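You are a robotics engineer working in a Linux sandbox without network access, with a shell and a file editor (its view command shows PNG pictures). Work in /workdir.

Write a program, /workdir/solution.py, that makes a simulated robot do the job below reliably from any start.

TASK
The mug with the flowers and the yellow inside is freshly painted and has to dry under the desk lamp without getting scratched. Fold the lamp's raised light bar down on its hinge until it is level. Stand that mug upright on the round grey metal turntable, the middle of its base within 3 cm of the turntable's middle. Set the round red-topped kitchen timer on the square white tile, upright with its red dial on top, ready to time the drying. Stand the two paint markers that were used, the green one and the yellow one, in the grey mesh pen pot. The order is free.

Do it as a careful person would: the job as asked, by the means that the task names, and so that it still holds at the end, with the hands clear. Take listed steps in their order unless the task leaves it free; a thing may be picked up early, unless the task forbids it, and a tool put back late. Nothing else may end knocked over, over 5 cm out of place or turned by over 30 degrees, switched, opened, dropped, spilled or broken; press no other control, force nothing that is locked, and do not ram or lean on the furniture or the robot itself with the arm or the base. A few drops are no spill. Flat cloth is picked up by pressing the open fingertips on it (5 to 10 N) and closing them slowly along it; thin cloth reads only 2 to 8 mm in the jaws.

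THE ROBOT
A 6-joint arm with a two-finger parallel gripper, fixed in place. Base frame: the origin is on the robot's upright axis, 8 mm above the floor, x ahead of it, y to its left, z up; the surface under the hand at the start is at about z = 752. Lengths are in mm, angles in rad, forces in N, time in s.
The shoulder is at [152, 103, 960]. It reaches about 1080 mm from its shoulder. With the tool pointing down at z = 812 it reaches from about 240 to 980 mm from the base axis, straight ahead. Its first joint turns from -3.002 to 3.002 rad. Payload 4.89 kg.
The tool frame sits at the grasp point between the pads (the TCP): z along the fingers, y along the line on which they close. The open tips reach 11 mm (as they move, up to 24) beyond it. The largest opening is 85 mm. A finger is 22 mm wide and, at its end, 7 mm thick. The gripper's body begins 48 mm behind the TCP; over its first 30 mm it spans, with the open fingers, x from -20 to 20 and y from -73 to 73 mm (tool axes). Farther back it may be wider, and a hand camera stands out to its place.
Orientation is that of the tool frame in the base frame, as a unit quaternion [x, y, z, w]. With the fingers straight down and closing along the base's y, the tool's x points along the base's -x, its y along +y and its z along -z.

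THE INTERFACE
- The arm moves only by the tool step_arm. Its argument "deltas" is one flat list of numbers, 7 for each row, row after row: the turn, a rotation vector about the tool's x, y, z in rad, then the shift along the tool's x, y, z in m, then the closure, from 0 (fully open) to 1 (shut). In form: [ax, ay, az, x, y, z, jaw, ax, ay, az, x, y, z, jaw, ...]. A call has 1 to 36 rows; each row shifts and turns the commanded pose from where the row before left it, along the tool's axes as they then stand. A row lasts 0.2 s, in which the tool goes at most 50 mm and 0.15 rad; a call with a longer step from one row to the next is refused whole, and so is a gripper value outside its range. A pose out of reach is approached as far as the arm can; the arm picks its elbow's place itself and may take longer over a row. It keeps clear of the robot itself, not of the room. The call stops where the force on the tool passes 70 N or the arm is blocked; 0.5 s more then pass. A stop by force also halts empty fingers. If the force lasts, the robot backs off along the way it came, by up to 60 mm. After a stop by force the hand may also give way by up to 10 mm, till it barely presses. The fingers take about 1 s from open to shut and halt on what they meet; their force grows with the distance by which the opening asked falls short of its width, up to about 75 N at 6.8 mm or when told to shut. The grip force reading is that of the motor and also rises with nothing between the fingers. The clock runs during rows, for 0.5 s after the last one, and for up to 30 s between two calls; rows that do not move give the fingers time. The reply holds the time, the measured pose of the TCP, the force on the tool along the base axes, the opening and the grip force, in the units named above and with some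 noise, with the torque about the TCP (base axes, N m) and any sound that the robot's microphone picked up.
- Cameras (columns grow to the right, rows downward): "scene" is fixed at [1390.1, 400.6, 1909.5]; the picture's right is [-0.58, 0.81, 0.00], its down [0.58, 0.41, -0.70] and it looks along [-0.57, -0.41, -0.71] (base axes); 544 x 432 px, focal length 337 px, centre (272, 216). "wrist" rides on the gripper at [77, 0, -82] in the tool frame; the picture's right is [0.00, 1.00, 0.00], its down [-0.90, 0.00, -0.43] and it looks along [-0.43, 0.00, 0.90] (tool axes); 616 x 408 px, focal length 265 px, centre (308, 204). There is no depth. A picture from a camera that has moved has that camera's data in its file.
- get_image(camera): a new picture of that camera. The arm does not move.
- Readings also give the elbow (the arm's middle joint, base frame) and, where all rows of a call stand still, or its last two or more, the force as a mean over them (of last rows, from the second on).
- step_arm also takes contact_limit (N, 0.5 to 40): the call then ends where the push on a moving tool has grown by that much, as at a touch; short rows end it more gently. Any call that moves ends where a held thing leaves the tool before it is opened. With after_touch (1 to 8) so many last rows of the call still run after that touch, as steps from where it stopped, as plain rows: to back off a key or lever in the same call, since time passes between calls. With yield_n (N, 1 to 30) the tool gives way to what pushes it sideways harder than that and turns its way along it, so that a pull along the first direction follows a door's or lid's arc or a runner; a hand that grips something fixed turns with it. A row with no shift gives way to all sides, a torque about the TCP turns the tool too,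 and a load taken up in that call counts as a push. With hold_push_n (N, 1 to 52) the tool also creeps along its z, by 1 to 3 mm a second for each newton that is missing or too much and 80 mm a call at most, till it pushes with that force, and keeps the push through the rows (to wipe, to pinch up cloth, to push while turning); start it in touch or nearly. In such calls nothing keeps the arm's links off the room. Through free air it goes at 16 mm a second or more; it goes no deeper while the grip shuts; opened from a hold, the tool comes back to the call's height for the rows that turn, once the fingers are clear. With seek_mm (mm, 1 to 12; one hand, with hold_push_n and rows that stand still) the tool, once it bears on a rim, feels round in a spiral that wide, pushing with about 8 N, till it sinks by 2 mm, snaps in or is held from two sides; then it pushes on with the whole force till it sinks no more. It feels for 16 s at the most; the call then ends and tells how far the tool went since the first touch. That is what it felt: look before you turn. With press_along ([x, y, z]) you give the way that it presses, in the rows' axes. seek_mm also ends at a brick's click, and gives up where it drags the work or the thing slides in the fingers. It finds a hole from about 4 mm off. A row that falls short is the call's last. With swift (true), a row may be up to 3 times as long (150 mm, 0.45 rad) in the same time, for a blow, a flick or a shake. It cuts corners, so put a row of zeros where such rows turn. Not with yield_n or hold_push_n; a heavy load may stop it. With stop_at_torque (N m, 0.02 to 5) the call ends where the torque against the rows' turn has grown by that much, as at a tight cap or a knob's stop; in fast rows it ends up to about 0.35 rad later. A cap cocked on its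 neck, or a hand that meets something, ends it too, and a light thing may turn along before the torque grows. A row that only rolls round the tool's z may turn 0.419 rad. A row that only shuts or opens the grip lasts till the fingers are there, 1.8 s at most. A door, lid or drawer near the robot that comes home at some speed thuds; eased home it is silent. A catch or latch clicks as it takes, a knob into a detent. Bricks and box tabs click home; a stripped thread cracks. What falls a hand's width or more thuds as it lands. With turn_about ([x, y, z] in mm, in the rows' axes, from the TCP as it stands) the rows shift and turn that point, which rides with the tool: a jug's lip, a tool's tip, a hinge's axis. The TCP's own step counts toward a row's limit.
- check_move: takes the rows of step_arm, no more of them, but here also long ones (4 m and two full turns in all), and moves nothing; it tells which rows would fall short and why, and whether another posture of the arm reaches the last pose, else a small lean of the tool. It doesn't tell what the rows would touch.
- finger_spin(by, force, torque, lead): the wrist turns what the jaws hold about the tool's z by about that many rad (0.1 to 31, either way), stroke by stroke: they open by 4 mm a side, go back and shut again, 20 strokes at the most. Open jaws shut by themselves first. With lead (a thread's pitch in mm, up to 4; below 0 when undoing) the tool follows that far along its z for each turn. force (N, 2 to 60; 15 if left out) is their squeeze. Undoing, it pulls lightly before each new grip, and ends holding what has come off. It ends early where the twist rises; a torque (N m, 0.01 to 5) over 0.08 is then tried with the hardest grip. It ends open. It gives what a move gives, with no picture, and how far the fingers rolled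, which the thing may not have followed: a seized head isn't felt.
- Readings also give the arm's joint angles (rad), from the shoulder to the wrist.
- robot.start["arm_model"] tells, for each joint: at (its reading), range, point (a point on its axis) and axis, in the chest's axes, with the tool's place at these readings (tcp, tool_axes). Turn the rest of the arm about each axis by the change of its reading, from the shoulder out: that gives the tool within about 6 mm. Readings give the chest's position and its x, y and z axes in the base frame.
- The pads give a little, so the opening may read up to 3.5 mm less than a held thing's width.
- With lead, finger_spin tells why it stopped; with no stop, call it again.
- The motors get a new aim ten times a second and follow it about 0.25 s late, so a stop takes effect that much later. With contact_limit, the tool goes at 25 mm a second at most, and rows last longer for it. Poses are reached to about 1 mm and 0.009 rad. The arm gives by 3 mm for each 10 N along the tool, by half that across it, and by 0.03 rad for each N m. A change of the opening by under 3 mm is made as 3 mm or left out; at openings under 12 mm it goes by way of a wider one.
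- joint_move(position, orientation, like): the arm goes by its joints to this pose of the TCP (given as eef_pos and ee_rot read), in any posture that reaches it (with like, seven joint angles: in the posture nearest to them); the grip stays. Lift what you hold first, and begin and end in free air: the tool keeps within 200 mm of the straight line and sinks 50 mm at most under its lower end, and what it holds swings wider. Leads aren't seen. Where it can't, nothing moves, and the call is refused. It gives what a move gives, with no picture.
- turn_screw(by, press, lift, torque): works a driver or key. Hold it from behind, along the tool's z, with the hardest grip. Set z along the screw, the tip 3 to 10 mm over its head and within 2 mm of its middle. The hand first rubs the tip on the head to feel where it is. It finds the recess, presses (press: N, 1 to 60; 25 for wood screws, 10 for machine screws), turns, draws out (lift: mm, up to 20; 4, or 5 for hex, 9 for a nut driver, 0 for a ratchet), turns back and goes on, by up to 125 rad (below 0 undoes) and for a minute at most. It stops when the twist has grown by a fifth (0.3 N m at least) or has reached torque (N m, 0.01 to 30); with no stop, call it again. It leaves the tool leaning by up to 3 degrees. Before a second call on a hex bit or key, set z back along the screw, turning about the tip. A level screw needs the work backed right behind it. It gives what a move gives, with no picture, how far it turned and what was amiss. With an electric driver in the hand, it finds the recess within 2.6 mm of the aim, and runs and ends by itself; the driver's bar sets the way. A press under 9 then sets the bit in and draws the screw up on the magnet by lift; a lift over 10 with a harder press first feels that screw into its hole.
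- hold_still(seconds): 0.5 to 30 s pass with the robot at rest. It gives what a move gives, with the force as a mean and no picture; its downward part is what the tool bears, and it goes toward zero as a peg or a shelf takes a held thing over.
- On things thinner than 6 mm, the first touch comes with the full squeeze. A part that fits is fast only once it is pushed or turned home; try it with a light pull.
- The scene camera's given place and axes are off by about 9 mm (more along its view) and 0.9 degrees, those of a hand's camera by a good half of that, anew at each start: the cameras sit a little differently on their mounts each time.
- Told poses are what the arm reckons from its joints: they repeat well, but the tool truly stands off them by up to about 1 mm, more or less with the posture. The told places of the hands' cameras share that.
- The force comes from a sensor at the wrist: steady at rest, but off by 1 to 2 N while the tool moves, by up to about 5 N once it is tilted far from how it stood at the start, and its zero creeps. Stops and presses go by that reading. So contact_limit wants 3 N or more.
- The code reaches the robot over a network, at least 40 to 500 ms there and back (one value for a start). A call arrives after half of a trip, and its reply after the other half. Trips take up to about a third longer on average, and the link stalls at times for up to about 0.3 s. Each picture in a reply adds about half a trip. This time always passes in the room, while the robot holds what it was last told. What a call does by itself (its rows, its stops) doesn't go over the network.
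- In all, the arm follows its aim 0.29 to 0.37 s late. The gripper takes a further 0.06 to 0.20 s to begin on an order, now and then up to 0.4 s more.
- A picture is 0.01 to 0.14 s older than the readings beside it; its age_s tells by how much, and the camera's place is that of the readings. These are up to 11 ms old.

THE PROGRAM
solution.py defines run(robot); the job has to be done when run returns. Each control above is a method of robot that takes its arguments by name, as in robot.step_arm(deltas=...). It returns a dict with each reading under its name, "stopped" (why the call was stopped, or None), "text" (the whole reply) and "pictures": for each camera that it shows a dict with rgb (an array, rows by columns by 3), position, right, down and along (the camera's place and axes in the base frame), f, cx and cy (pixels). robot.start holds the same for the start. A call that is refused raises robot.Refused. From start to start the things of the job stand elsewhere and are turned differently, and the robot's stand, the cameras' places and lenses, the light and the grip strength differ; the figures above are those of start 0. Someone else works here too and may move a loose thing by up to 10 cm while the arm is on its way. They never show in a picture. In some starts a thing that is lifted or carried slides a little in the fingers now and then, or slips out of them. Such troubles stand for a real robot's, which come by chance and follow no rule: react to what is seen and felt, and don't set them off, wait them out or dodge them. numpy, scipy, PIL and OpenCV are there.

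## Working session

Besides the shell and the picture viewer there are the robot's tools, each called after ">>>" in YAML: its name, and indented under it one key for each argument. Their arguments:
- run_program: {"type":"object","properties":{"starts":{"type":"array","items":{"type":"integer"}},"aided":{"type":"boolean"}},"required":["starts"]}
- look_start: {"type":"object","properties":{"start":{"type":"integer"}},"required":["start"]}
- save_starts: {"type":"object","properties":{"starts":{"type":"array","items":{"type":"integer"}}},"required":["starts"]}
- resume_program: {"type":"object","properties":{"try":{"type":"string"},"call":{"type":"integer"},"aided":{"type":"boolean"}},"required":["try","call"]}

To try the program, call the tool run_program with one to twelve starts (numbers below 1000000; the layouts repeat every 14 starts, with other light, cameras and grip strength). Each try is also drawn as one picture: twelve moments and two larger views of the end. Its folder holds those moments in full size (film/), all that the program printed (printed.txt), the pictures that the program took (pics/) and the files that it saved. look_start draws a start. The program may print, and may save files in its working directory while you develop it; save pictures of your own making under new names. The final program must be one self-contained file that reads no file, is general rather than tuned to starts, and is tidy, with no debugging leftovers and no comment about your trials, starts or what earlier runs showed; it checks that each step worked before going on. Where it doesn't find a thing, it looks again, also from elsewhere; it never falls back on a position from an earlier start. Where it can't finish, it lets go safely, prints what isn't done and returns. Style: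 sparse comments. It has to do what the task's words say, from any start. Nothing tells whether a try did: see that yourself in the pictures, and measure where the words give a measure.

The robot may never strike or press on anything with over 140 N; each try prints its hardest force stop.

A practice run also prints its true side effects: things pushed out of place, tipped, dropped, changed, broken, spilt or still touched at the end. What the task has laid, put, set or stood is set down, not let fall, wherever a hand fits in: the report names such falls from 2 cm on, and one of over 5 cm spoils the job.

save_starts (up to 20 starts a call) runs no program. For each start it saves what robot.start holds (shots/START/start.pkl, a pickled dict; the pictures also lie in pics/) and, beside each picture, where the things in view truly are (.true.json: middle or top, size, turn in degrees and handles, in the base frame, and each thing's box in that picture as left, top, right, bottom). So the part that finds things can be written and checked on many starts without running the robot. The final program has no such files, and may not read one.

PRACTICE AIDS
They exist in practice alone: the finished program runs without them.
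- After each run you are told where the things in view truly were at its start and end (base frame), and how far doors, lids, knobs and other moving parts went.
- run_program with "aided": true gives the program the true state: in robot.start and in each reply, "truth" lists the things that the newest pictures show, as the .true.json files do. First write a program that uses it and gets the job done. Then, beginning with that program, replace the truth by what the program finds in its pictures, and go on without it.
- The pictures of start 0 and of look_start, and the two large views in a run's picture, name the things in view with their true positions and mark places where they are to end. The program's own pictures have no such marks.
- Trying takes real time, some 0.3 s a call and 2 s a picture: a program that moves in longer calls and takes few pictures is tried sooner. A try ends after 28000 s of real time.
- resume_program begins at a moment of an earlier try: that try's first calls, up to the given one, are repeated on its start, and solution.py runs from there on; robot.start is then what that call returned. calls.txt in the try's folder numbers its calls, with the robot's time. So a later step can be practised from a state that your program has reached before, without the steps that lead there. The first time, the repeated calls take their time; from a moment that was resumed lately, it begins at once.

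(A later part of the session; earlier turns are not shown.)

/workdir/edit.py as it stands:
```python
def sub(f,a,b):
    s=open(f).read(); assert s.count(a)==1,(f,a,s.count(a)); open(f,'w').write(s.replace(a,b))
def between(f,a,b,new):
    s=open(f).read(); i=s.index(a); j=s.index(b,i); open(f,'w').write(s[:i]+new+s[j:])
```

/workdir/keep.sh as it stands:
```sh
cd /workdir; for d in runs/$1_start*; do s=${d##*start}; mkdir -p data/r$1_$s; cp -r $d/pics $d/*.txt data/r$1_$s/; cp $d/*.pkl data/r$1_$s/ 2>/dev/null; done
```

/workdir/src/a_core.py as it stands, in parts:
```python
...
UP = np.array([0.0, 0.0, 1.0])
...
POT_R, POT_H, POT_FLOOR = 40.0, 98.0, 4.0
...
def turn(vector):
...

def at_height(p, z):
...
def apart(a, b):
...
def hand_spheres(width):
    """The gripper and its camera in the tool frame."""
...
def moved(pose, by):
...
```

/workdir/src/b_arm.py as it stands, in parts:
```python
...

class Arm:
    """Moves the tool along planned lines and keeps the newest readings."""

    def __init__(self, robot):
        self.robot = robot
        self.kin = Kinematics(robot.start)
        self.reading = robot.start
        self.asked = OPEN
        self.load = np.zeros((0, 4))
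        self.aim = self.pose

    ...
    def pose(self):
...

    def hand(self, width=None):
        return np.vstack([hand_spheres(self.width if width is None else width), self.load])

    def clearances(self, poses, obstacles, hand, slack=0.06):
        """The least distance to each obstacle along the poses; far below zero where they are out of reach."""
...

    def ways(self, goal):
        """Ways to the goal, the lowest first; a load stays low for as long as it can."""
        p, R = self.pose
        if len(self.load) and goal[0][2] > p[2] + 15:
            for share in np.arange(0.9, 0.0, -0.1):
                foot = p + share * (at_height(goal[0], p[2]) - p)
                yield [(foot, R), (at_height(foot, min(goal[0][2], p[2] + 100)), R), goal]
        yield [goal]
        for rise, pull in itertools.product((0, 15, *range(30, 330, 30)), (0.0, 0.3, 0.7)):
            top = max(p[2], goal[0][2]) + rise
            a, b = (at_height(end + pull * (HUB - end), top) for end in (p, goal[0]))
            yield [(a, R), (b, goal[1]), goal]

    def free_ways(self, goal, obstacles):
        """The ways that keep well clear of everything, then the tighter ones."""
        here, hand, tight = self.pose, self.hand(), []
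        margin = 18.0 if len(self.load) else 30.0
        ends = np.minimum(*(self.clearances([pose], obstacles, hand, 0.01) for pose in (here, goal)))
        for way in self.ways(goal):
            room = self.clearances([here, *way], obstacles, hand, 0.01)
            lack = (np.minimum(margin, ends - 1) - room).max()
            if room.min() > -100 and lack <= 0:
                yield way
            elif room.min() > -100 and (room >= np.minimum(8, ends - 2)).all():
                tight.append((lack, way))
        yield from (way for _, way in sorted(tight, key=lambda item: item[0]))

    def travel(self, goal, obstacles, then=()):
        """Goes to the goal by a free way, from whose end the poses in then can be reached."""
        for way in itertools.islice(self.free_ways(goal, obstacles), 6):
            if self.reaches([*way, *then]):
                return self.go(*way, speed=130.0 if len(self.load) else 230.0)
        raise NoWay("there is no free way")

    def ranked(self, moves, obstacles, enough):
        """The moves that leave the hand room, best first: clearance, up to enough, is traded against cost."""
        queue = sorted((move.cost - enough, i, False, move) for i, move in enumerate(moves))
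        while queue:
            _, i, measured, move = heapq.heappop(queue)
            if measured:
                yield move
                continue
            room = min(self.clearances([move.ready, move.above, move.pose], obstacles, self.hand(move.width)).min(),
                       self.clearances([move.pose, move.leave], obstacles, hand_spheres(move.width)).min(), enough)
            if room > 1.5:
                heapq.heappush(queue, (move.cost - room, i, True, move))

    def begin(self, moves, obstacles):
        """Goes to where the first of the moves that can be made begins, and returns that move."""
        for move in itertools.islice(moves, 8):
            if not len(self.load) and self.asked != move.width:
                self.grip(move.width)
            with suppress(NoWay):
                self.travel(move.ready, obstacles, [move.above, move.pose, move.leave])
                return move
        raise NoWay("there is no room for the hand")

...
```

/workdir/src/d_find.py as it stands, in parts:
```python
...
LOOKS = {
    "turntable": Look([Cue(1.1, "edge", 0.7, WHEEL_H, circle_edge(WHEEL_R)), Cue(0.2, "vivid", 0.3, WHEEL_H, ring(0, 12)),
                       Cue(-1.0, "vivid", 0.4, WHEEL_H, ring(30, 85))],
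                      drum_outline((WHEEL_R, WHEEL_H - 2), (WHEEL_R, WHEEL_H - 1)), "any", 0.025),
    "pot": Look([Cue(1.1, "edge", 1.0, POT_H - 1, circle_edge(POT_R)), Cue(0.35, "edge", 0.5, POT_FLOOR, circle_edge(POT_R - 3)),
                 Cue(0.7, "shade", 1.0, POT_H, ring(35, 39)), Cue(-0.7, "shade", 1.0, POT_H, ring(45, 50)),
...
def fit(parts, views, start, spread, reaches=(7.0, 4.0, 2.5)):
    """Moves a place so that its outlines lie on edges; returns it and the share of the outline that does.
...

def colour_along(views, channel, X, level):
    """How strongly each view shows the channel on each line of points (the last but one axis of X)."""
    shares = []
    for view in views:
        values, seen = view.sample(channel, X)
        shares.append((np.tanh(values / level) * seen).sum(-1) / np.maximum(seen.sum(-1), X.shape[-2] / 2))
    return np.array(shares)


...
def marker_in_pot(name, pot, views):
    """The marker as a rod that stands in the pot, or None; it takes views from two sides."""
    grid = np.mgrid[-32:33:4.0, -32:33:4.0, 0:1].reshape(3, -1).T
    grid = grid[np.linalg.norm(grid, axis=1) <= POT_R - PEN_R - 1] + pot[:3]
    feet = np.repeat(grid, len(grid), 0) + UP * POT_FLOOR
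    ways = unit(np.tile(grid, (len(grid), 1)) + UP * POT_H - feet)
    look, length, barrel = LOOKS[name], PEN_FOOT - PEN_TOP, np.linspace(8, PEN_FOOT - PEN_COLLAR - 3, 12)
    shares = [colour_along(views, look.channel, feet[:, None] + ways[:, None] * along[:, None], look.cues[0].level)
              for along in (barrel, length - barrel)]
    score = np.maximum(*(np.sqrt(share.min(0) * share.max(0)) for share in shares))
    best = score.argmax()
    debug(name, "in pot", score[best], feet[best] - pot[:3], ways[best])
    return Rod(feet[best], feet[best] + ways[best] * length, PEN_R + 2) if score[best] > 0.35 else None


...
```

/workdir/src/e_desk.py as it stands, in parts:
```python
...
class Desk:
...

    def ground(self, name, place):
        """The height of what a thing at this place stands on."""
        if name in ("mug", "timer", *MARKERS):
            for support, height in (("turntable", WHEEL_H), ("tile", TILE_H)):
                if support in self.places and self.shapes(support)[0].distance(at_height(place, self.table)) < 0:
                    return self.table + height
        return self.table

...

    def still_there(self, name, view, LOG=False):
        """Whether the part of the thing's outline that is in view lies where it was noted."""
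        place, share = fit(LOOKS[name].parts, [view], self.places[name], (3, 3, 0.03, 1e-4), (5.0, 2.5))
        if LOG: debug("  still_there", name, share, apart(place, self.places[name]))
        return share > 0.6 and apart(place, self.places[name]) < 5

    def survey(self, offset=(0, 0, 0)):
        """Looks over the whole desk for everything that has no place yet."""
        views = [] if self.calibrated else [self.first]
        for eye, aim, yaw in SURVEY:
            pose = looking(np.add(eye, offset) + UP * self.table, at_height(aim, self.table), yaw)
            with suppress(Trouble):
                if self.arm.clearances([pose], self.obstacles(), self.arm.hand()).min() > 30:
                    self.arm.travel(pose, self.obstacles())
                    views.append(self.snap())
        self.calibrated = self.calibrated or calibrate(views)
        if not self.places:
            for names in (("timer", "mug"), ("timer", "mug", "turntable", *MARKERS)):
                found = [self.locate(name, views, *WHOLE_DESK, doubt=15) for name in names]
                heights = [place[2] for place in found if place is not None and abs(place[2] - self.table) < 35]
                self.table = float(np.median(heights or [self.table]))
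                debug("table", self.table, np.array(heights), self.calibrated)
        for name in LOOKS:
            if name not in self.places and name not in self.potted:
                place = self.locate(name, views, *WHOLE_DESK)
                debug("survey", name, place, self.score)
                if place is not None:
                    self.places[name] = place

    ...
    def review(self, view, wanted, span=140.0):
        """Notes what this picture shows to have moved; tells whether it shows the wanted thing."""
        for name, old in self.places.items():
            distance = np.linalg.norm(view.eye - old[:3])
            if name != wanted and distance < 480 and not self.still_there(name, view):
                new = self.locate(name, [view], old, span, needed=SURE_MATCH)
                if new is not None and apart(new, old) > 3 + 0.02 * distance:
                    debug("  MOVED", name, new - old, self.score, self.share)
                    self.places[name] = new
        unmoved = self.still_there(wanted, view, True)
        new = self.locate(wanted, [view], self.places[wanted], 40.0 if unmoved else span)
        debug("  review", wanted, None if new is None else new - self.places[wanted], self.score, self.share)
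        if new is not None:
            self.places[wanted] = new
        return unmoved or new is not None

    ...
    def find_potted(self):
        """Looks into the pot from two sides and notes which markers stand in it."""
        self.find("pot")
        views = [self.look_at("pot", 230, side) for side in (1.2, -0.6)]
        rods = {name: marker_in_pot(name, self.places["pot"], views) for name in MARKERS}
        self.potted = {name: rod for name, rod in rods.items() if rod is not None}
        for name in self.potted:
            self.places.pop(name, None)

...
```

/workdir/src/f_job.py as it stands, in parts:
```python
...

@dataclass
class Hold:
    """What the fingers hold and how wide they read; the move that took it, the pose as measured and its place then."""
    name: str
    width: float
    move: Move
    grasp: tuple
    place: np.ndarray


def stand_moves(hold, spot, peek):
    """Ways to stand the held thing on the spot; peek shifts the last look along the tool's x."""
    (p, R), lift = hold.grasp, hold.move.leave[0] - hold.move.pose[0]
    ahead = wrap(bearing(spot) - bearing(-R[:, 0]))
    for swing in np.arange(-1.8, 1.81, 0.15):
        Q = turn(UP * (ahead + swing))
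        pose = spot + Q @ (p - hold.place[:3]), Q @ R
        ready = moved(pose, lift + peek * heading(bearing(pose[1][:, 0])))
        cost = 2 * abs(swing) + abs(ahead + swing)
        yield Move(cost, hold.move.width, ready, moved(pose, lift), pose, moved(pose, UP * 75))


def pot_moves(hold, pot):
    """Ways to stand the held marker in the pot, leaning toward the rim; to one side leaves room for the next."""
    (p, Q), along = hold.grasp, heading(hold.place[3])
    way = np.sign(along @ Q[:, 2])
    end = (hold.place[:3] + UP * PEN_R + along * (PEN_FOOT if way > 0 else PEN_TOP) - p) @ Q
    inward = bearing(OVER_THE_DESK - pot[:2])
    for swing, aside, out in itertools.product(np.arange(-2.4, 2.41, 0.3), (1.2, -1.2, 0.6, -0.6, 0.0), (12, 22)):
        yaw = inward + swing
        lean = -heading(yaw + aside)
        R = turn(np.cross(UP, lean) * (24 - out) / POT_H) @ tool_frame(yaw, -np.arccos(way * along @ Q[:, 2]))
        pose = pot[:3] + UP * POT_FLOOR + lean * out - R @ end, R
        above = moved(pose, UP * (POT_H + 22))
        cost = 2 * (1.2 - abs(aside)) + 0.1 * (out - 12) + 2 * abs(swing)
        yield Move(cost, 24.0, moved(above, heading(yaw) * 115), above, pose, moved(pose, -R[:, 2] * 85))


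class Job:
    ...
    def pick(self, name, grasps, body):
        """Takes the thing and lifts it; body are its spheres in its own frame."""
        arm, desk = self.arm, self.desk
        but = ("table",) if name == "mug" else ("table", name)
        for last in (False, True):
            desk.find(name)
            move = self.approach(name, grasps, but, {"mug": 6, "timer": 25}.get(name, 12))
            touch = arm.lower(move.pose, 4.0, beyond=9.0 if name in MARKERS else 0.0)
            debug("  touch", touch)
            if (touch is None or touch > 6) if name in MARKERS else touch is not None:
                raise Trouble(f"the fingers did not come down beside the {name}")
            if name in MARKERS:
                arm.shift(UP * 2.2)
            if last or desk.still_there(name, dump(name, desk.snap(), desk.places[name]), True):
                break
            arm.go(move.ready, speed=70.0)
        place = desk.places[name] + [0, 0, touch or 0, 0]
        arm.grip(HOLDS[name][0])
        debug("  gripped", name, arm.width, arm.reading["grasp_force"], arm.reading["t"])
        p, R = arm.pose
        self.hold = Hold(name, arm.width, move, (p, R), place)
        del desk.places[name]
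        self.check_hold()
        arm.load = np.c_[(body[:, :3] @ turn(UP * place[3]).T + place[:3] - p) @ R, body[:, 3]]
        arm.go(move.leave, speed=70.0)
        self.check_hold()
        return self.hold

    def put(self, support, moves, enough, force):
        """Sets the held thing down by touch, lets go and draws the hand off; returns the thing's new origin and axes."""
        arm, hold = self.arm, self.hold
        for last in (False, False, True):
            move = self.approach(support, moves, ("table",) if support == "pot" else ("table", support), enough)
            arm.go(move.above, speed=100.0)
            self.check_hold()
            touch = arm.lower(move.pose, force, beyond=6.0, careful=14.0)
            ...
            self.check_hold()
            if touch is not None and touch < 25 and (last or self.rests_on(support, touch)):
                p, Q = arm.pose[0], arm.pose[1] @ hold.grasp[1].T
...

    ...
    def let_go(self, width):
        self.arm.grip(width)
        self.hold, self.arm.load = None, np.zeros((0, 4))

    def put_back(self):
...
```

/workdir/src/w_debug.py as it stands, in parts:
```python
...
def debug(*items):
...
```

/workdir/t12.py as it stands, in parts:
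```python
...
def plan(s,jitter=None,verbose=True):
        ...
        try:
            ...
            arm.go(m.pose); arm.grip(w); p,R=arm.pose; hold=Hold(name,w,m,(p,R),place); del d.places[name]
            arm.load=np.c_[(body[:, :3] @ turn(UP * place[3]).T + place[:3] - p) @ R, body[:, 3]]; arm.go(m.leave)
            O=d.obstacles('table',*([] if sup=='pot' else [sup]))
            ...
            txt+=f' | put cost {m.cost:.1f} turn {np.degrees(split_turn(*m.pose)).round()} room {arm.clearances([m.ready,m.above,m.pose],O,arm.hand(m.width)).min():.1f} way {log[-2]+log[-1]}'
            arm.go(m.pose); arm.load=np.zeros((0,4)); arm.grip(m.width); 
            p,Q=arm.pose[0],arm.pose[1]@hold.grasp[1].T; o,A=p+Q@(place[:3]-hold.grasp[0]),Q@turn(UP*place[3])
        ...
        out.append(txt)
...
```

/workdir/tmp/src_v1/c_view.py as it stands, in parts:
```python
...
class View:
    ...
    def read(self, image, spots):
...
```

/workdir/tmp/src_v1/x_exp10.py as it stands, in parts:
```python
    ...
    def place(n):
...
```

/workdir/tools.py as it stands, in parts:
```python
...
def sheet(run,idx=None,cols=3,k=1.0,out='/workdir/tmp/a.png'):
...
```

```bash
cd /workdir && cp -r src src_bak1 && python3 - <<'E'
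from edit import *
f='src/b_arm.py'
sub(f,'''class Arm:
''','''@dataclass
class Load:
    """A carried thing's spheres in the tool frame, as taken and as slid far down, and spots that it may be led by."""
    spheres: np.ndarray
    slid: np.ndarray
    spots: list


class Arm:
''')
sub(f,"        self.load = np.zeros((0, 4))\n","        self.load = None\n")
sub(f,'''    def hand(self, width=None):
        return np.vstack([hand_spheres(self.width if width is None else width), self.load])
''','''    def hand(self, width=None, sliding=False):
        load = [self.load.spheres, self.load.slid][:1 + sliding] if self.load else []
        return np.vstack([hand_spheres(self.width if width is None else width), *load])
''')
between(f,"    def ways(self, goal):","        for rise, pull in",'''    def ways(self, goal):
        """Ways to the goal, the lowest first; a load stays low for as long as it can, and goes round things."""
        p, R = self.pose
        climbs = goal[0][2] > p[2] + 15
        if self.load and climbs:
            for share in np.arange(0.9, 0.0, -0.1):
                foot = p + share * (at_height(goal[0], p[2]) - p)
                yield [(foot, R), (at_height(foot, min(goal[0][2], p[2] + 100)), R), goal]
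        yield [goal]
        if self.load and not climbs:
            for spot in sorted(self.load.spots, key=lambda spot: apart(p, spot) + apart(spot, goal[0])):
                if apart(p, spot) + apart(spot, goal[0]) < apart(p, goal[0]) + 200:
                    yield [(at_height(spot, goal[0][2]), R), goal]
''')
sub(f,'''self.pose, self.hand(), []
        margin = 18.0 if len(self.load) else 30.0''','''self.pose, self.hand(sliding=True), []
        margin = 18.0 if self.load else 30.0''')
sub(f,"130.0 if len(self.load) else","130.0 if self.load else")
sub(f,"if not len(self.load) and","if not self.load and")
sub(f,'''            room = min(self.clearances([move.ready, move.above, move.pose], obstacles, self.hand(move.width)).min(),
                       self.clearances([move.pose, move.leave], obstacles, hand_spheres(move.width)).min(), enough)
''','''            room = min(self.clearances([move.ready, move.above], obstacles, self.hand(move.width, sliding=True)).min(),
                       self.clearances([move.above, move.pose], obstacles, self.hand(move.width)).min(),
                       self.clearances([move.pose, move.leave], obstacles, hand_spheres(move.width)).min(), enough)
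''')

f='src/f_job.py'
sub(f,'''    grasp: tuple
    place: np.ndarray
''','''    grasp: tuple
    place: np.ndarray

    @property
    def lift(self):
        return self.move.leave[0] - self.move.pose[0]

    def load(self, body, spots):
        """body are the thing's spheres in its own frame."""
        p, R = self.grasp
        X = body[:, :3] @ turn(UP * self.place[3]).T + self.place[:3] - p
        return Load(np.c_[X @ R, body[:, 3]], np.c_[(X - self.lift + UP * 25) @ R, body[:, 3]], spots)
''')
sub(f,"    (p, R), lift = hold.grasp, hold.move.leave[0] - hold.move.pose[0]\n","    (p, R), lift = hold.grasp, hold.lift\n")
sub(f,"above = moved(pose, UP * (POT_H + 22))","above = moved(pose, UP * (POT_H + 34))")
sub(f,'''        p, R = arm.pose
        self.hold = Hold(name, arm.width, move, (p, R), place)
''','''        self.hold = Hold(name, arm.width, move, arm.pose, place)
''')
sub(f,"        arm.load = np.c_[(body[:, :3] @ turn(UP * place[3]).T + place[:3] - p) @ R, body[:, 3]]\n","        arm.load = self.hold.load(body, desk.inner_spots())\n")
sub(f,"touch < 25 and (last","touch < max(25, hold.lift[2] - 10) and (last")
sub(f,"        self.hold, self.arm.load = None, np.zeros((0, 4))\n","        self.hold = self.arm.load = None\n")

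f='src/e_desk.py'
between(f,"    def still_there(self","    def survey(self",'''    def still_there(self, name, view, LOG=False):
        if LOG: debug("  still_there", name, agreement(name, view, self.places[name]))
        return agreement(name, view, self.places[name]) > 0.6

''')
sub(f,'''    def ground(self, name, place):''','''    def inner_spots(self):
        """Spots between the things, which are sure to be over the desk."""
        return [a + (b - a) * share for a, b in itertools.combinations(self.places.values(), 2) for share in (0.25, 0.5, 0.75)]

    def ground(self, name, place):''')
sub(f,'''        if new is not None:
            self.places[wanted] = new
''','''        if new is not None and agreement(wanted, view, new) > agreement(wanted, view, self.places[wanted]) - 0.15:
            self.places[wanted] = new
''')
sub(f,'''from two sides and notes''','''from three sides and notes''')
sub(f,"for side in (1.2, -0.6)]","for side in (1.2, 0.0, -1.2)]")

f='src/d_find.py'
sub(f,'''def colour_along(''','''def agreement(name, view, place):
    """The share of the thing's outline in view that lies on edges, if the thing is at this place."""
    fitted, share = fit(LOOKS[name].parts, [view], place, (3, 3, 1.5, 0.01), (5.0, 2.5))
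    return share if apart(fitted, place) < 5 else 0.0


def colour_along(''')
sub(f,"or None; it takes views from two sides.","or None; it has to show in two of the views.")
sub(f,"np.sqrt(share.min(0) * share.max(0))","np.sqrt(np.sort(share, 0)[-2:].prod(0))")

s=open('t12.py').read()
s=s.replace("arm.load=np.c_[(body[:, :3] @ turn(UP * place[3]).T + place[:3] - p) @ R, body[:, 3]]","arm.load=hold.load(body,d.inner_spots())").replace("np.zeros((0,4))","None")
open('t12.py','w').write(s)
E
bash build.sh; OMP_NUM_THREADS=1 python3 t12.py | grep -E "timer|FAIL|mug" | cut -c1-260
```

```text
0 timer  pick cost 0.0 w85.0 turn [-25.   0.   0.] room 33.4 | put cost 0.5 turn [3. 0. 0.] room 28.8 way [[660, -301, 88], [686, -280, 94], [793, 39, 94]] 0.1s
0 mug    pick cost 0.8 w33.0 turn [ -5.  -0. -17.] room 8.5 | put cost 0.2 turn [  9.  -0. -17.] room 90.0 way [[914, 423, 133], [898, 348, 133], [898, 348, 195], [860, 173, 195]] 0.2s
1 timer  pick cost 0.0 w85.0 turn [-4.  0.  0.] room 49.5 | put cost 0.0 turn [-2.  0.  0.] room 23.8 way [[477, -36, 88], [477, -36, 124], [799, -30, 124], [799, -30, 94]] 0.8s
1 mug    pick cost 0.9 w33.0 turn [ -9.  -0. -17.] room 8.5 | put cost 0.3 turn [  9.  -0. -17.] room 90.0 way [[873, 442, 133], [864, 334, 133], [864, 334, 195], [851, 172, 195]] 0.2s
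2 timer  pick cost 0.0 w85.0 turn [-29.   0.   0.] room 49.5 | put cost 0.4 turn [-6.  0.  0.] room 34.0 way [[560, -308, 88], [742, -272, 94], [809, -86, 94]] 0.2s
2 mug    pick cost 5.8 w33.0 turn [ 22.  -0. -24.] room 10.8 | put cost 0.3 turn [  6.  -0. -24.] room 90.0 way [[975, 342, 135], [941, 226, 135], [941, 226, 197], [890, 51, 197]] 0.3s
3 timer  pick cost 0.5 w85.0 turn [-2.  0.  0.] room 22.3 | put cost 0.2 turn [7. 0. 0.] room 34.0 way [[490, 55, 88], [767, 97, 94]] 0.2s
3 mug    pick cost 0.9 w33.0 turn [  0.   0. -17.] room 8.5 | put cost 0.3 turn [ 16.  -0. -17.] room 90.0 way [[674, 458, 133], [733, 384, 133], [733, 384, 195], [822, 273, 195]] 0.1s
4 timer  pick cost 0.0 w85.0 turn [-24.   0.   0.] room 49.3 | put cost 0.5 turn [6. 0. 0.] room 34.0 way [[540, -238, 88], [702, -189, 94], [708, 70, 94]] 0.4s
4 mug    pick cost 0.9 w33.0 turn [ -5.  -0. -17.] room 8.5 | put cost 0.3 turn [ 12.  -0. -17.] room 90.0 way [[744, 432, 133], [772, 344, 133], [772, 344, 195], [814, 213, 195]] 0.1s
5 timer  pick cost 0.0 w85.0 turn [-26.   0.   0.] room 32.5 | put cost 1.3 turn [-23.   0.   0.] room 19.7 way [[582, -281, 88], [646, -206, 94], [744, 125, 94]] 0.4s
5 mug    pick cost 1.0 w33.0 turn [ -3.  -0. -24.] room 5.3 | put cost 0.3 turn [ 15.   0. -24.] room 71.3 way [[862, 527, 133], [835, 417, 133], [835, 417, 195], [796, 251, 195]] 0.2s
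6 timer  pick cost 0.0 w85.0 turn [-21.   0.   0.] room 49.5 | put cost 0.5 turn [7. 0. 0.] room 34.0 way [[599, -227, 88], [747, -127, 94], [769, 92, 94]] 0.3s
6 mug    pick cost 0.8 w33.0 turn [  0.   0. -17.] room 8.5 | put cost 0.3 turn [ 15.  -0. -17.] room 90.0 way [[774, 455, 133], [795, 399, 133], [795, 399, 195], [846, 268, 195]] 0.2s
7 timer  pick cost 0.0 w85.0 turn [-21.   0.   0.] room 32.5 | put cost 0.4 turn [4. 0. 0.] room 34.0 way [[493, -187, 88], [522, -13, 94], [706, 46, 94]] 0.3s
7 mug    pick cost 0.8 w33.0 turn [ -3.  -0. -17.] room 8.5 | put cost 0.2 turn [ 11.   0. -17.] room 90.0 way [[779, 383, 133], [786, 345, 133], [786, 345, 195], [815, 192, 195]] 0.2s
8 timer  pick cost 0.0 w85.0 turn [-26.   0.   0.] room 49.5 | put cost 0.4 turn [-1.  0.  0.] room 34.0 way [[498, -244, 88], [562, -61, 94], [795, -17, 94]] 0.4s
8 mug    pick cost 0.9 w33.0 turn [-12.  -0. -17.] room 8.5 | put cost 0.3 turn [  4.   0. -17.] room 90.0 way [[787, 327, 133], [827, 238, 133], [827, 238, 195], [888, 105, 195]] 0.2s
9 timer  pick cost 0.0 w85.0 turn [-16.   0.   0.] room 45.1 | put cost 0.4 turn [5. 0. 0.] room 34.0 way [[685, -193, 88], [753, 69, 94]] 0.1s
9 mug    pick cost 0.9 w33.0 turn [ -4.  -0. -17.] room 8.5 | put cost 0.3 turn [ 12.  -0. -17.] room 90.0 way [[842, 518, 133], [833, 398, 133], [833, 398, 195], [818, 218, 195]] 0.2s
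10 timer  pick cost 0.0 w85.0 turn [-16.   0.   0.] room 49.5 | put cost 0.3 turn [3. 0. 0.] room 34.0 way [[448, -129, 88], [565, 38, 94], [793, 36, 94]] 0.3s
10 mug    pick cost 1.0 w33.0 turn [ -4.  -0. -24.] room 5.3 | put cost 0.3 turn [ 14.   0. -24.] room 90.0 way [[829, 557, 133], [827, 400, 133], [827, 400, 195], [825, 242, 195]] 0.2s
11 timer  pick cost 0.0 w85.0 turn [-14.   0.   0.] room 49.5 | put cost 0.4 turn [10.  0.  0.] room 30.5 way [[499, -126, 88], [689, -192, 94], [766, 135, 94]] 0.9s
11 mug    pick cost 0.9 w33.0 turn [ -1.  -0. -24.] room 5.3 | put cost 0.3 turn [ 16.   0. -24.] room 90.0 way [[912, 469, 133], [903, 449, 133], [903, 449, 195], [822, 271, 195]] 0.2s
12 timer  pick cost 0.5 w85.0 turn [-32.   0.   0.] room 29.9 | put cost 0.6 turn [-0.  0.  0.] room 34.0 way [[643, -280, 88], [771, -6, 94]] 0.1s
12 mug    pick cost 0.9 w33.0 turn [ -7.   0. -17.] room 8.5 | put cost 0.3 turn [ 10.  -0. -17.] room 90.0 way [[837, 439, 133], [841, 338, 133], [841, 338, 195], [847, 186, 195]] 0.2s
13 timer  pick cost 0.9 w85.0 turn [-46.   0.   0.] room 25.9 | put cost 0.7 turn [-5.  0.  0.] room 34.0 way [[584, -322, 88], [744, -302, 94], [738, -64, 94]] 0.5s
13 mug    pick cost 0.8 w33.0 turn [-10.   0. -17.] room 8.5 | put cost 0.2 turn [  4.  -0. -17.] room 90.0 way [[919, 319, 133], [902, 251, 133], [902, 251, 195], [861, 93, 195]] 0.2s
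```

>>> run_program:
  starts: [19,20,25,0,1,26,27,28,29,30,31,32]

```text
start 19: the program ran to its end; ended at 454 s after 242 calls; force stops 0; side effects: none; picture: runs/025_start19/film.png
truly, at the start (base frame, mm): light bar of the lamp middle [756.0, -291.0, 1281.0], turned to 60.0 degrees (shut 0.0, open 60.0); daisy mug middle [874.0, 504.0, 801.0], turned -133.0 degrees; middle of the banding wheel top [844.0, 224.0, 815.0], turned -133.0 degrees; kitchen timer middle [582.0, -281.0, 770.0], turned -47.0 degrees; test tile middle [698.0, 144.0, 756.0], turned 153.0 degrees; new green paint marker middle [484.0, 148.0, 759.0], turned -133.0 degrees; pen pot middle [341.0, 101.0, 802.0], turned -147.0 degrees; yellow paint marker middle [566.0, 236.0, 759.0], turned -133.0 degrees
truly, at the end (base frame, mm): light bar of the lamp middle [811.0, -229.0, 1138.0], turned to -0.0 degrees (shut 0.0, open 60.0); daisy mug middle [856.0, 247.0, 863.0], turned -113.0 degrees; kitchen timer middle [698.0, 143.0, 776.0], turned -45.0 degrees; test tile middle [698.0, 144.0, 756.0], turned 153.0 degrees; new green paint marker middle [321.0, 88.0, 819.0], turned -94.0 degrees; pen pot middle [341.0, 101.0, 802.0], turned -147.0 degrees; yellow paint marker middle [336.0, 119.0, 819.0], turned -95.0 degrees
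truly, parts that move: light bar of the lamp turns from 0 (shut) to 60 (open) degrees: 60 at the start, -0 to 60 on the way, -0 at the end; dial turns from 0 (shut) to 355 (open) degrees: 0 at the start, 0 to 0.1 on the way, 0.1 at the end; lamp switch turns from -10 (shut) to 10 (open) degrees: 10 at the start, 10 to 10 on the way, 10 at the end; wheel head turns from 0 (shut) to 360 (open) degrees: -0 at the start, -0 to 0.5 on the way, -0 at the end
Done.

start 20: the program ran to its end; ended at 427 s after 257 calls; force stops 0; side effects: none; picture: runs/025_start20/film.png
truly, at the start (base frame, mm): light bar of the lamp middle [828.0, -277.0, 1282.0], turned to 60.0 degrees (shut 0.0, open 60.0); daisy mug middle [786.0, 433.0, 801.0], turned -130.0 degrees; middle of the banding wheel top [893.0, 241.0, 815.0], turned -130.0 degrees; kitchen timer middle [599.0, -227.0, 771.0], turned -99.0 degrees; test tile middle [719.0, 86.0, 756.0], turned 41.0 degrees; new green paint marker middle [537.0, 148.0, 760.0], turned -130.0 degrees; pen pot middle [390.0, 56.0, 802.0], turned -4.0 degrees; yellow paint marker middle [615.0, 240.0, 760.0], turned -130.0 degrees
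truly, at the end (base frame, mm): light bar of the lamp middle [881.0, -214.0, 1139.0], turned to -0.0 degrees (shut 0.0, open 60.0); daisy mug middle [902.0, 268.0, 863.0], turned -96.0 degrees; middle of the banding wheel top [893.0, 241.0, 815.0], turned -118.0 degrees; kitchen timer middle [718.0, 85.0, 777.0], turned -74.0 degrees; test tile middle [719.0, 86.0, 756.0], turned 41.0 degrees; new green paint marker middle [382.0, 76.0, 819.0], turned -87.0 degrees; pen pot middle [390.0, 56.0, 802.0], turned -4.0 degrees; yellow paint marker middle [385.0, 34.0, 819.0], turned -167.0 degrees
truly, parts that move: light bar of the lamp turns from 0 (shut) to 60 (open) degrees: 60 at the start, -0 to 60 on the way, -0 at the end; dial turns from 0 (shut) to 355 (open) degrees: 0 at the start, 0 to 0.2 on the way, 0.2 at the end; wheel head turns from 0 (shut) to 360 (open) degrees: -0 at the start, -0 to 11.7 on the way, 11.7 at the end; lamp switch turns from -10 (shut) to 10 (open) degrees: 10 at the start, 10 to 10 on the way, 10 at the end
Trouble: the arm was stopped (stopped in row 8: the held thing left the tool; the commanded pose is now the measured one).
Done.

start 25: the program ran to its end; ended at 421 s after 226 calls; force stops 0; side effects: none; picture: runs/025_start25/film.png
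truly, at the start (base frame, mm): light bar of the lamp middle [802.0, -272.0, 1279.0], turned to 60.0 degrees (shut 0.0, open 60.0); daisy mug middle [925.0, 446.0, 799.0], turned -131.0 degrees; middle of the banding wheel top [871.0, 245.0, 813.0], turned -131.0 degrees; kitchen timer middle [499.0, -126.0, 768.0], turned 6.0 degrees; test tile middle [717.0, 126.0, 754.0], turned -54.0 degrees; new green paint marker middle [515.0, 156.0, 757.0], turned -131.0 degrees; pen pot middle [485.0, 41.0, 800.0], turned 25.0 degrees; yellow paint marker middle [593.0, 247.0, 757.0], turned -131.0 degrees
truly, at the end (base frame, mm): light bar of the lamp middle [856.0, -208.0, 1136.0], turned to 0.0 degrees (shut 0.0, open 60.0); daisy mug middle [881.0, 268.0, 861.0], turned -112.0 degrees; kitchen timer middle [717.0, 125.0, 774.0], turned 30.0 degrees; test tile middle [718.0, 126.0, 754.0], turned -54.0 degrees; new green paint marker middle [465.0, 53.0, 817.0], turned -89.0 degrees; pen pot middle [485.0, 41.0, 800.0], turned 25.0 degrees; yellow paint marker middle [490.0, 63.0, 817.0], turned -124.0 degrees
truly, parts that move: light bar of the lamp turns from 0 (shut) to 60 (open) degrees: 60 at the start, 0 to 60 on the way, 0 at the end; dial turns from 0 (shut) to 355 (open) degrees: 0 at the start, 0 to 0 on the way, 0 at the end; lamp switch turns from -10 (shut) to 10 (open) degrees: 10 at the start, 10 to 10 on the way, 10 at the end; wheel head turns from 0 (shut) to 360 (open) degrees: -0 at the start, -1.3 to -0 on the way, -1.3 at the end
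Done.

start 0: the program ran to its end; ended at 383 s after 226 calls; force stops 0; side effects: none; picture: runs/025_start0/film.png
truly, at the start (base frame, mm): light bar of the lamp middle [792.0, -369.0, 1280.0], turned to 60.0 degrees (shut 0.0, open 60.0); daisy mug middle [924.0, 400.0, 800.0], turned -135.0 degrees; middle of the banding wheel top [904.0, 141.0, 814.0], turned -135.0 degrees; kitchen timer middle [660.0, -301.0, 769.0], turned -103.0 degrees; test tile middle [743.0, 37.0, 755.0], turned 32.0 degrees; new green paint marker middle [542.0, 82.0, 758.0], turned -135.0 degrees; pen pot middle [464.0, -149.0, 801.0], turned 88.0 degrees; yellow paint marker middle [627.0, 166.0, 758.0], turned -135.0 degrees
truly, at the end (base frame, mm): light bar of the lamp middle [851.0, -310.0, 1137.0], turned to -0.0 degrees (shut 0.0, open 60.0); daisy mug middle [919.0, 163.0, 862.0], turned -115.0 degrees; middle of the banding wheel top [904.0, 141.0, 814.0], turned -134.0 degrees; kitchen timer middle [744.0, 37.0, 775.0], turned -77.0 degrees; test tile middle [743.0, 37.0, 755.0], turned 32.0 degrees; new green paint marker middle [466.0, -170.0, 818.0], turned -70.0 degrees; pen pot middle [464.0, -149.0, 801.0], turned 88.0 degrees
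truly, parts that move: light bar of the lamp turns from 0 (shut) to 60 (open) degrees: 60 at the start, -0 to 60 on the way, -0 at the end; dial turns from 0 (shut) to 355 (open) degrees: 0 at the start, 0 to 0.3 on the way, 0.3 at the end; wheel head turns from 0 (shut) to 360 (open) degrees: -0 at the start, -0 to 1.4 on the way, 1.4 at the end; lamp switch turns from -10 (shut) to 10 (open) degrees: 10 at the start, 10 to 10 on the way, 10 at the end
Done.

start 1: the program ran to its end; ended at 445 s after 256 calls; force stops 0; side effects: none; picture: runs/025_start1/film.png
truly, at the start (base frame, mm): light bar of the lamp middle [755.0, -363.0, 1298.0], turned to 60.0 degrees (shut 0.0, open 60.0); daisy mug middle [882.0, 418.0, 818.0], turned -139.0 degrees; middle of the banding wheel top [895.0, 140.0, 832.0], turned -139.0 degrees; kitchen timer middle [477.0, -36.0, 787.0], turned 16.0 degrees; test tile middle [749.0, -28.0, 773.0], turned -131.0 degrees; new green paint marker middle [529.0, 101.0, 776.0], turned -139.0 degrees; pen pot middle [677.0, 64.0, 819.0], turned -58.0 degrees; yellow paint marker middle [619.0, 180.0, 776.0], turned -139.0 degrees
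truly, at the end (base frame, mm): light bar of the lamp middle [817.0, -307.0, 1156.0], turned to 0.4 degrees (shut 0.0, open 60.0); daisy mug middle [909.0, 161.0, 880.0], turned -118.0 degrees; middle of the banding wheel top [895.0, 140.0, 832.0], turned -139.0 degrees; kitchen timer middle [749.0, -28.0, 793.0], turned 26.0 degrees; test tile middle [750.0, -28.0, 773.0], turned -131.0 degrees; new green paint marker middle [676.0, 88.0, 836.0], turned -146.0 degrees; pen pot middle [677.0, 64.0, 819.0], turned -58.0 degrees; yellow paint marker middle [653.0, 65.0, 836.0], turned -161.0 degrees
truly, parts that move: light bar of the lamp turns from 0 (shut) to 60 (open) degrees: 60 at the start, 0.4 to 60 on the way, 0.4 at the end; dial turns from 0 (shut) to 355 (open) degrees: 0 at the start, 0 to 0.2 on the way, 0.2 at the end; lamp switch turns from -10 (shut) to 10 (open) degrees: 10 at the start, 10 to 10 on the way, 10 at the end; wheel head turns from 0 (shut) to 360 (open) degrees: -0 at the start, -0.3 to 0.1 on the way, -0.3 at the end
Trouble: the fingers did not come down beside the timer.
Trouble: the mug is not firmly in the fingers.
Done.

start 26: the program ran to its end; ended at 390 s after 226 calls; force stops 0; side effects: none; picture: runs/025_start26/film.png
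truly, at the start (base frame, mm): light bar of the lamp middle [762.0, -351.0, 1290.0], turned to 60.0 degrees (shut 0.0, open 60.0); daisy mug middle [846.0, 415.0, 809.0], turned -137.0 degrees; middle of the banding wheel top [892.0, 155.0, 823.0], turned -137.0 degrees; kitchen timer middle [643.0, -280.0, 779.0], turned -55.0 degrees; test tile middle [721.0, -6.0, 764.0], turned 33.0 degrees; new green paint marker middle [528.0, 108.0, 768.0], turned -137.0 degrees; pen pot middle [525.0, -44.0, 810.0], turned -95.0 degrees; yellow paint marker middle [616.0, 189.0, 768.0], turned -137.0 degrees
truly, at the end (base frame, mm): light bar of the lamp middle [824.0, -295.0, 1148.0], turned to 0.4 degrees (shut 0.0, open 60.0); daisy mug middle [906.0, 175.0, 871.0], turned -118.0 degrees; middle of the banding wheel top [892.0, 155.0, 823.0], turned -138.0 degrees; kitchen timer middle [722.0, -6.0, 785.0], turned -24.0 degrees; test tile middle [721.0, -6.0, 764.0], turned 33.0 degrees; new green paint marker middle [513.0, -26.0, 827.0], turned -80.0 degrees; pen pot middle [525.0, -44.0, 810.0], turned -95.0 degrees; yellow paint marker middle [522.0, -66.0, 827.0], turned -79.0 degrees
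truly, parts that move: light bar of the lamp turns from 0 (shut) to 60 (open) degrees: 60 at the start, 0.4 to 60 on the way, 0.4 at the end; dial turns from 0 (shut) to 355 (open) degrees: 0 at the start, 0 to 0.2 on the way, 0.2 at the end; lamp switch turns from -10 (shut) to 10 (open) degrees: 10 at the start, 10 to 10 on the way, 10 at the end; wheel head turns from 0 (shut) to 360 (open) degrees: -0 at the start, -0.4 to 0.1 on the way, -0.4 at the end
Done.

start 27: the program ran to its end; ended at 781 s after 476 calls; force stops 0; side effects: none; picture: runs/025_start27/film.png
truly, at the start (base frame, mm): light bar of the lamp middle [751.0, -443.0, 1286.0], turned to 60.0 degrees (shut 0.0, open 60.0); daisy mug middle [927.0, 295.0, 805.0], turned -140.0 degrees; middle of the banding wheel top [902.0, 57.0, 819.0], turned -140.0 degrees; kitchen timer middle [584.0, -322.0, 774.0], turned -149.0 degrees; test tile middle [688.0, -60.0, 760.0], turned 63.0 degrees; new green paint marker middle [536.0, 26.0, 763.0], turned -140.0 degrees; pen pot middle [444.0, -211.0, 806.0], turned -53.0 degrees; yellow paint marker middle [627.0, 103.0, 763.0], turned -140.0 degrees
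truly, at the end (base frame, mm): light bar of the lamp middle [814.0, -388.0, 1143.0], turned to 0.1 degrees (shut 0.0, open 60.0); daisy mug middle [927.0, 295.0, 805.0], turned -140.0 degrees; middle of the banding wheel top [902.0, 57.0, 819.0], turned -140.0 degrees; kitchen timer middle [584.0, -322.0, 774.0], turned -149.0 degrees; test tile middle [688.0, -60.0, 760.0], turned 63.0 degrees; new green paint marker middle [536.0, 26.0, 763.0], turned -140.0 degrees; pen pot middle [444.0, -211.0, 806.0], turned -53.0 degrees; yellow paint marker middle [627.0, 103.0, 763.0], turned -140.0 degrees
truly, parts that move: light bar of the lamp turns from 0 (shut) to 60 (open) degrees: 60 at the start, 0.1 to 60 on the way, 0.1 at the end; dial turns from 0 (shut) to 355 (open) degrees: 0 at the start, 0 to 0 on the way, 0 at the end; wheel head turns from 0 (shut) to 360 (open) degrees: -0 at the start, -0 to -0 on the way, -0 at the end; lamp switch turns from -10 (shut) to 10 (open) degrees: 10 at the start, 10 to 10 on the way, 10 at the end
Trouble: the tile is not to be seen.
Trouble: the turntable is not to be seen.
Trouble: the green marker is not to be seen.
Trouble: the yellow marker is not to be seen.
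Trouble: the tile is not to be seen.
Trouble: the turntable is not to be seen.
Trouble: the green marker is not to be seen.
Trouble: the yellow marker is not to be seen.
Not done: the timer on the tile, the mug on the turntable, the green marker in the pen pot, the yellow marker in the pen pot.

start 28: the program ran to its end; ended at 423 s after 236 calls; force stops 0; side effects: none; picture: runs/025_start28/film.png
truly, at the start (base frame, mm): light bar of the lamp middle [792.0, -369.0, 1280.0], turned to 60.0 degrees (shut 0.0, open 60.0); daisy mug middle [924.0, 400.0, 800.0], turned -135.0 degrees; middle of the banding wheel top [904.0, 141.0, 814.0], turned -135.0 degrees; kitchen timer middle [660.0, -301.0, 769.0], turned -103.0 degrees; test tile middle [743.0, 37.0, 755.0], turned 32.0 degrees; new green paint marker middle [542.0, 82.0, 758.0], turned -135.0 degrees; pen pot middle [464.0, -149.0, 801.0], turned 88.0 degrees; yellow paint marker middle [627.0, 166.0, 758.0], turned -135.0 degrees
truly, at the end (base frame, mm): light bar of the lamp middle [851.0, -310.0, 1137.0], turned to -0.0 degrees (shut 0.0, open 60.0); daisy mug middle [918.0, 162.0, 862.0], turned -115.0 degrees; kitchen timer middle [744.0, 37.0, 775.0], turned -76.0 degrees; test tile middle [743.0, 37.0, 755.0], turned 32.0 degrees; new green paint marker middle [465.0, -171.0, 818.0], turned -70.0 degrees; pen pot middle [464.0, -149.0, 801.0], turned 88.0 degrees; yellow paint marker middle [451.0, -130.0, 818.0], turned -70.0 degrees
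truly, parts that move: light bar of the lamp turns from 0 (shut) to 60 (open) degrees: 60 at the start, -0 to 60 on the way, -0 at the end; dial turns from 0 (shut) to 355 (open) degrees: 0 at the start, 0 to 0 on the way, 0 at the end; wheel head turns from 0 (shut) to 360 (open) degrees: -0 at the start, -0 to 0.8 on the way, 0.6 at the end; lamp switch turns from -10 (shut) to 10 (open) degrees: 10 at the start, 10 to 10 on the way, 10 at the end
Done.

start 29: the program ran to its end; ended at 431 s after 235 calls; force stops 0; side effects: none; picture: runs/025_start29/film.png
truly, at the start (base frame, mm): light bar of the lamp middle [755.0, -363.0, 1298.0], turned to 60.0 degrees (shut 0.0, open 60.0); daisy mug middle [882.0, 418.0, 818.0], turned -139.0 degrees; middle of the banding wheel top [895.0, 140.0, 832.0], turned -139.0 degrees; kitchen timer middle [477.0, -36.0, 787.0], turned 16.0 degrees; test tile middle [749.0, -28.0, 773.0], turned -131.0 degrees; new green paint marker middle [529.0, 101.0, 776.0], turned -139.0 degrees; pen pot middle [677.0, 64.0, 819.0], turned -58.0 degrees; yellow paint marker middle [619.0, 180.0, 776.0], turned -139.0 degrees
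truly, at the end (base frame, mm): light bar of the lamp middle [817.0, -308.0, 1157.0], turned to 0.5 degrees (shut 0.0, open 60.0); daisy mug middle [907.0, 165.0, 880.0], turned -106.0 degrees; middle of the banding wheel top [895.0, 140.0, 832.0], turned -132.0 degrees; kitchen timer middle [749.0, -28.0, 793.0], turned 18.0 degrees; test tile middle [749.0, -28.0, 773.0], turned -131.0 degrees; new green paint marker middle [676.0, 88.0, 836.0], turned -145.0 degrees; pen pot middle [677.0, 64.0, 819.0], turned -58.0 degrees; yellow paint marker middle [655.0, 66.0, 836.0], turned -162.0 degrees
truly, parts that move: light bar of the lamp turns from 0 (shut) to 60 (open) degrees: 60 at the start, 0.5 to 60 on the way, 0.5 at the end; dial turns from 0 (shut) to 355 (open) degrees: 0 at the start, 0 to 0.2 on the way, 0.1 at the end; lamp switch turns from -10 (shut) to 10 (open) degrees: 10 at the start, 10 to 10 on the way, 10 at the end; wheel head turns from 0 (shut) to 360 (open) degrees: -0 at the start, -0 to 7.1 on the way, 7.1 at the end
Done.

start 30: the program ran to its end; ended at 429 s after 226 calls; force stops 0; side effects: none; picture: runs/025_start30/film.png
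truly, at the start (base frame, mm): light bar of the lamp middle [788.0, -408.0, 1292.0], turned to 60.0 degrees (shut 0.0, open 60.0); daisy mug middle [980.0, 393.0, 812.0], turned -139.0 degrees; middle of the banding wheel top [930.0, 94.0, 826.0], turned -139.0 degrees; kitchen timer middle [560.0, -308.0, 781.0], turned 59.0 degrees; test tile middle [759.0, -81.0, 767.0], turned -108.0 degrees; new green paint marker middle [565.0, 57.0, 770.0], turned -139.0 degrees; pen pot middle [477.0, 34.0, 813.0], turned -137.0 degrees; yellow paint marker middle [655.0, 136.0, 770.0], turned -139.0 degrees
truly, at the end (base frame, mm): light bar of the lamp middle [850.0, -353.0, 1151.0], turned to 0.5 degrees (shut 0.0, open 60.0); daisy mug middle [953.0, 101.0, 874.0], turned -158.0 degrees; kitchen timer middle [760.0, -80.0, 787.0], turned 81.0 degrees; test tile middle [759.0, -81.0, 767.0], turned -108.0 degrees; new green paint marker middle [467.0, 12.0, 830.0], turned -88.0 degrees; pen pot middle [477.0, 34.0, 813.0], turned -137.0 degrees; yellow paint marker middle [462.0, 52.0, 830.0], turned -106.0 degrees
truly, parts that move: light bar of the lamp turns from 0 (shut) to 60 (open) degrees: 60 at the start, 0.5 to 60 on the way, 0.5 at the end; dial turns from 0 (shut) to 355 (open) degrees: 0 at the start, 0 to 0.2 on the way, 0.2 at the end; wheel head turns from 0 (shut) to 360 (open) degrees: -0 at the start, -0 to 0.5 on the way, 0.5 at the end; lamp switch turns from -10 (shut) to 10 (open) degrees: 10 at the start, 10 to 10 on the way, 10 at the end
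Done.

start 31: the program ran to its end; ended at 420 s after 226 calls; force stops 0; side effects: none; picture: runs/025_start31/film.png
truly, at the start (base frame, mm): light bar of the lamp middle [807.0, -273.0, 1288.0], turned to 60.0 degrees (shut 0.0, open 60.0); daisy mug middle [686.0, 436.0, 807.0], turned -130.0 degrees; middle of the banding wheel top [870.0, 246.0, 821.0], turned -130.0 degrees; kitchen timer middle [490.0, 55.0, 776.0], turned 13.0 degrees; test tile middle [717.0, 91.0, 762.0], turned -137.0 degrees; new green paint marker middle [515.0, 152.0, 765.0], turned -130.0 degrees; pen pot middle [404.0, -29.0, 808.0], turned -140.0 degrees; yellow paint marker middle [592.0, 244.0, 765.0], turned -130.0 degrees
truly, at the end (base frame, mm): light bar of the lamp middle [861.0, -209.0, 1144.0], turned to -0.0 degrees (shut 0.0, open 60.0); daisy mug middle [882.0, 268.0, 869.0], turned -109.0 degrees; middle of the banding wheel top [870.0, 246.0, 821.0], turned -130.0 degrees; kitchen timer middle [717.0, 92.0, 782.0], turned 22.0 degrees; test tile middle [717.0, 91.0, 762.0], turned -137.0 degrees; pen pot middle [404.0, -29.0, 808.0], turned -140.0 degrees; yellow paint marker middle [400.0, -49.0, 825.0], turned -83.0 degrees
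truly, parts that move: light bar of the lamp turns from 0 (shut) to 60 (open) degrees: 60 at the start, 0 to 60 on the way, -0 at the end; dial turns from 0 (shut) to 355 (open) degrees: 0 at the start, 0 to 0.2 on the way, 0.2 at the end; lamp switch turns from -10 (shut) to 10 (open) degrees: 10 at the start, 10 to 10 on the way, 10 at the end; wheel head turns from 0 (shut) to 360 (open) degrees: -0 at the start, -0.3 to 0.2 on the way, -0.3 at the end
Done.

start 32: the program ran to its end; ended at 419 s after 240 calls; force stops 0; side effects: none; picture: runs/025_start32/film.png
truly, at the start (base frame, mm): light bar of the lamp middle [748.0, -327.0, 1291.0], turned to 60.0 degrees (shut 0.0, open 60.0); daisy mug middle [754.0, 409.0, 811.0], turned -135.0 degrees; middle of the banding wheel top [860.0, 183.0, 825.0], turned -135.0 degrees; kitchen timer middle [540.0, -238.0, 780.0], turned 33.0 degrees; test tile middle [658.0, 65.0, 766.0], turned 5.0 degrees; new green paint marker middle [497.0, 124.0, 769.0], turned -135.0 degrees; pen pot middle [451.0, 19.0, 812.0], turned 29.0 degrees; yellow paint marker middle [583.0, 208.0, 769.0], turned -135.0 degrees
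truly, at the end (base frame, mm): light bar of the lamp middle [807.0, -268.0, 1150.0], turned to 0.5 degrees (shut 0.0, open 60.0); daisy mug middle [873.0, 204.0, 873.0], turned -115.0 degrees; kitchen timer middle [659.0, 65.0, 786.0], turned 62.0 degrees; test tile middle [658.0, 65.0, 766.0], turned 5.0 degrees; new green paint marker middle [444.0, -3.0, 829.0], turned -87.0 degrees; pen pot middle [451.0, 19.0, 812.0], turned 29.0 degrees; yellow paint marker middle [442.0, 39.0, 829.0], turned -87.0 degrees
truly, parts that move: light bar of the lamp turns from 0 (shut) to 60 (open) degrees: 60 at the start, 0.5 to 60 on the way, 0.5 at the end; dial turns from 0 (shut) to 355 (open) degrees: 0 at the start, 0 to 0.3 on the way, 0.3 at the end; lamp switch turns from -10 (shut) to 10 (open) degrees: 10 at the start, 10 to 10 on the way, 10 at the end; wheel head turns from 0 (shut) to 360 (open) degrees: -0 at the start, -0.1 to 0.8 on the way, -0.1 at the end
Done.
```

```bash
cd /workdir && bash keep.sh 025; head -30 runs/025_start27/log.txt; python3 -c "
from tools import *
sheet('025_start27',[0,1,2,3,4,5,6,7],3,0.7)"
```

```text
table 760.07 [760.07] True
table 760.06 [760.06] True
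survey turntable None 0.66
survey pot [ 443.68 -209.97  760.06    0.  ] 0.78
survey tile None 0.45
survey timer [ 583.34 -320.61  760.06   -0.  ] 0.95
survey mug None 0.69
survey green marker None 0
survey yellow marker None 0.27
survey lamp [ 687.17 -493.64  760.06    0.7 ] 0.99
survey sponge [ 617.7  -194.66  760.05    0.95] 0.98
  still_there lamp 0.9
  review lamp [-1.3 -1.2  0.  -0. ] 1.01 0.9
lamp [ 686.92 -495.43  757.46] [40.18 59.94]
survey turntable None 0.66
survey tile None 0.55
survey mug None 0.71
survey green marker None 0
survey yellow marker None 0.28
survey turntable None 0.66
survey tile None 0.56
survey mug [910.8  282.42 760.06   0.79] 0.76
survey green marker None 0
survey yellow marker None 0.3
TROUBLE the tile is not to be seen 121.8 85.3 [ 684.3  399.9 1139.3]
survey turntable None 0.67
survey tile None 0.49
survey green marker None 0
survey yellow marker None 0.3
survey turntable None 0.66
```

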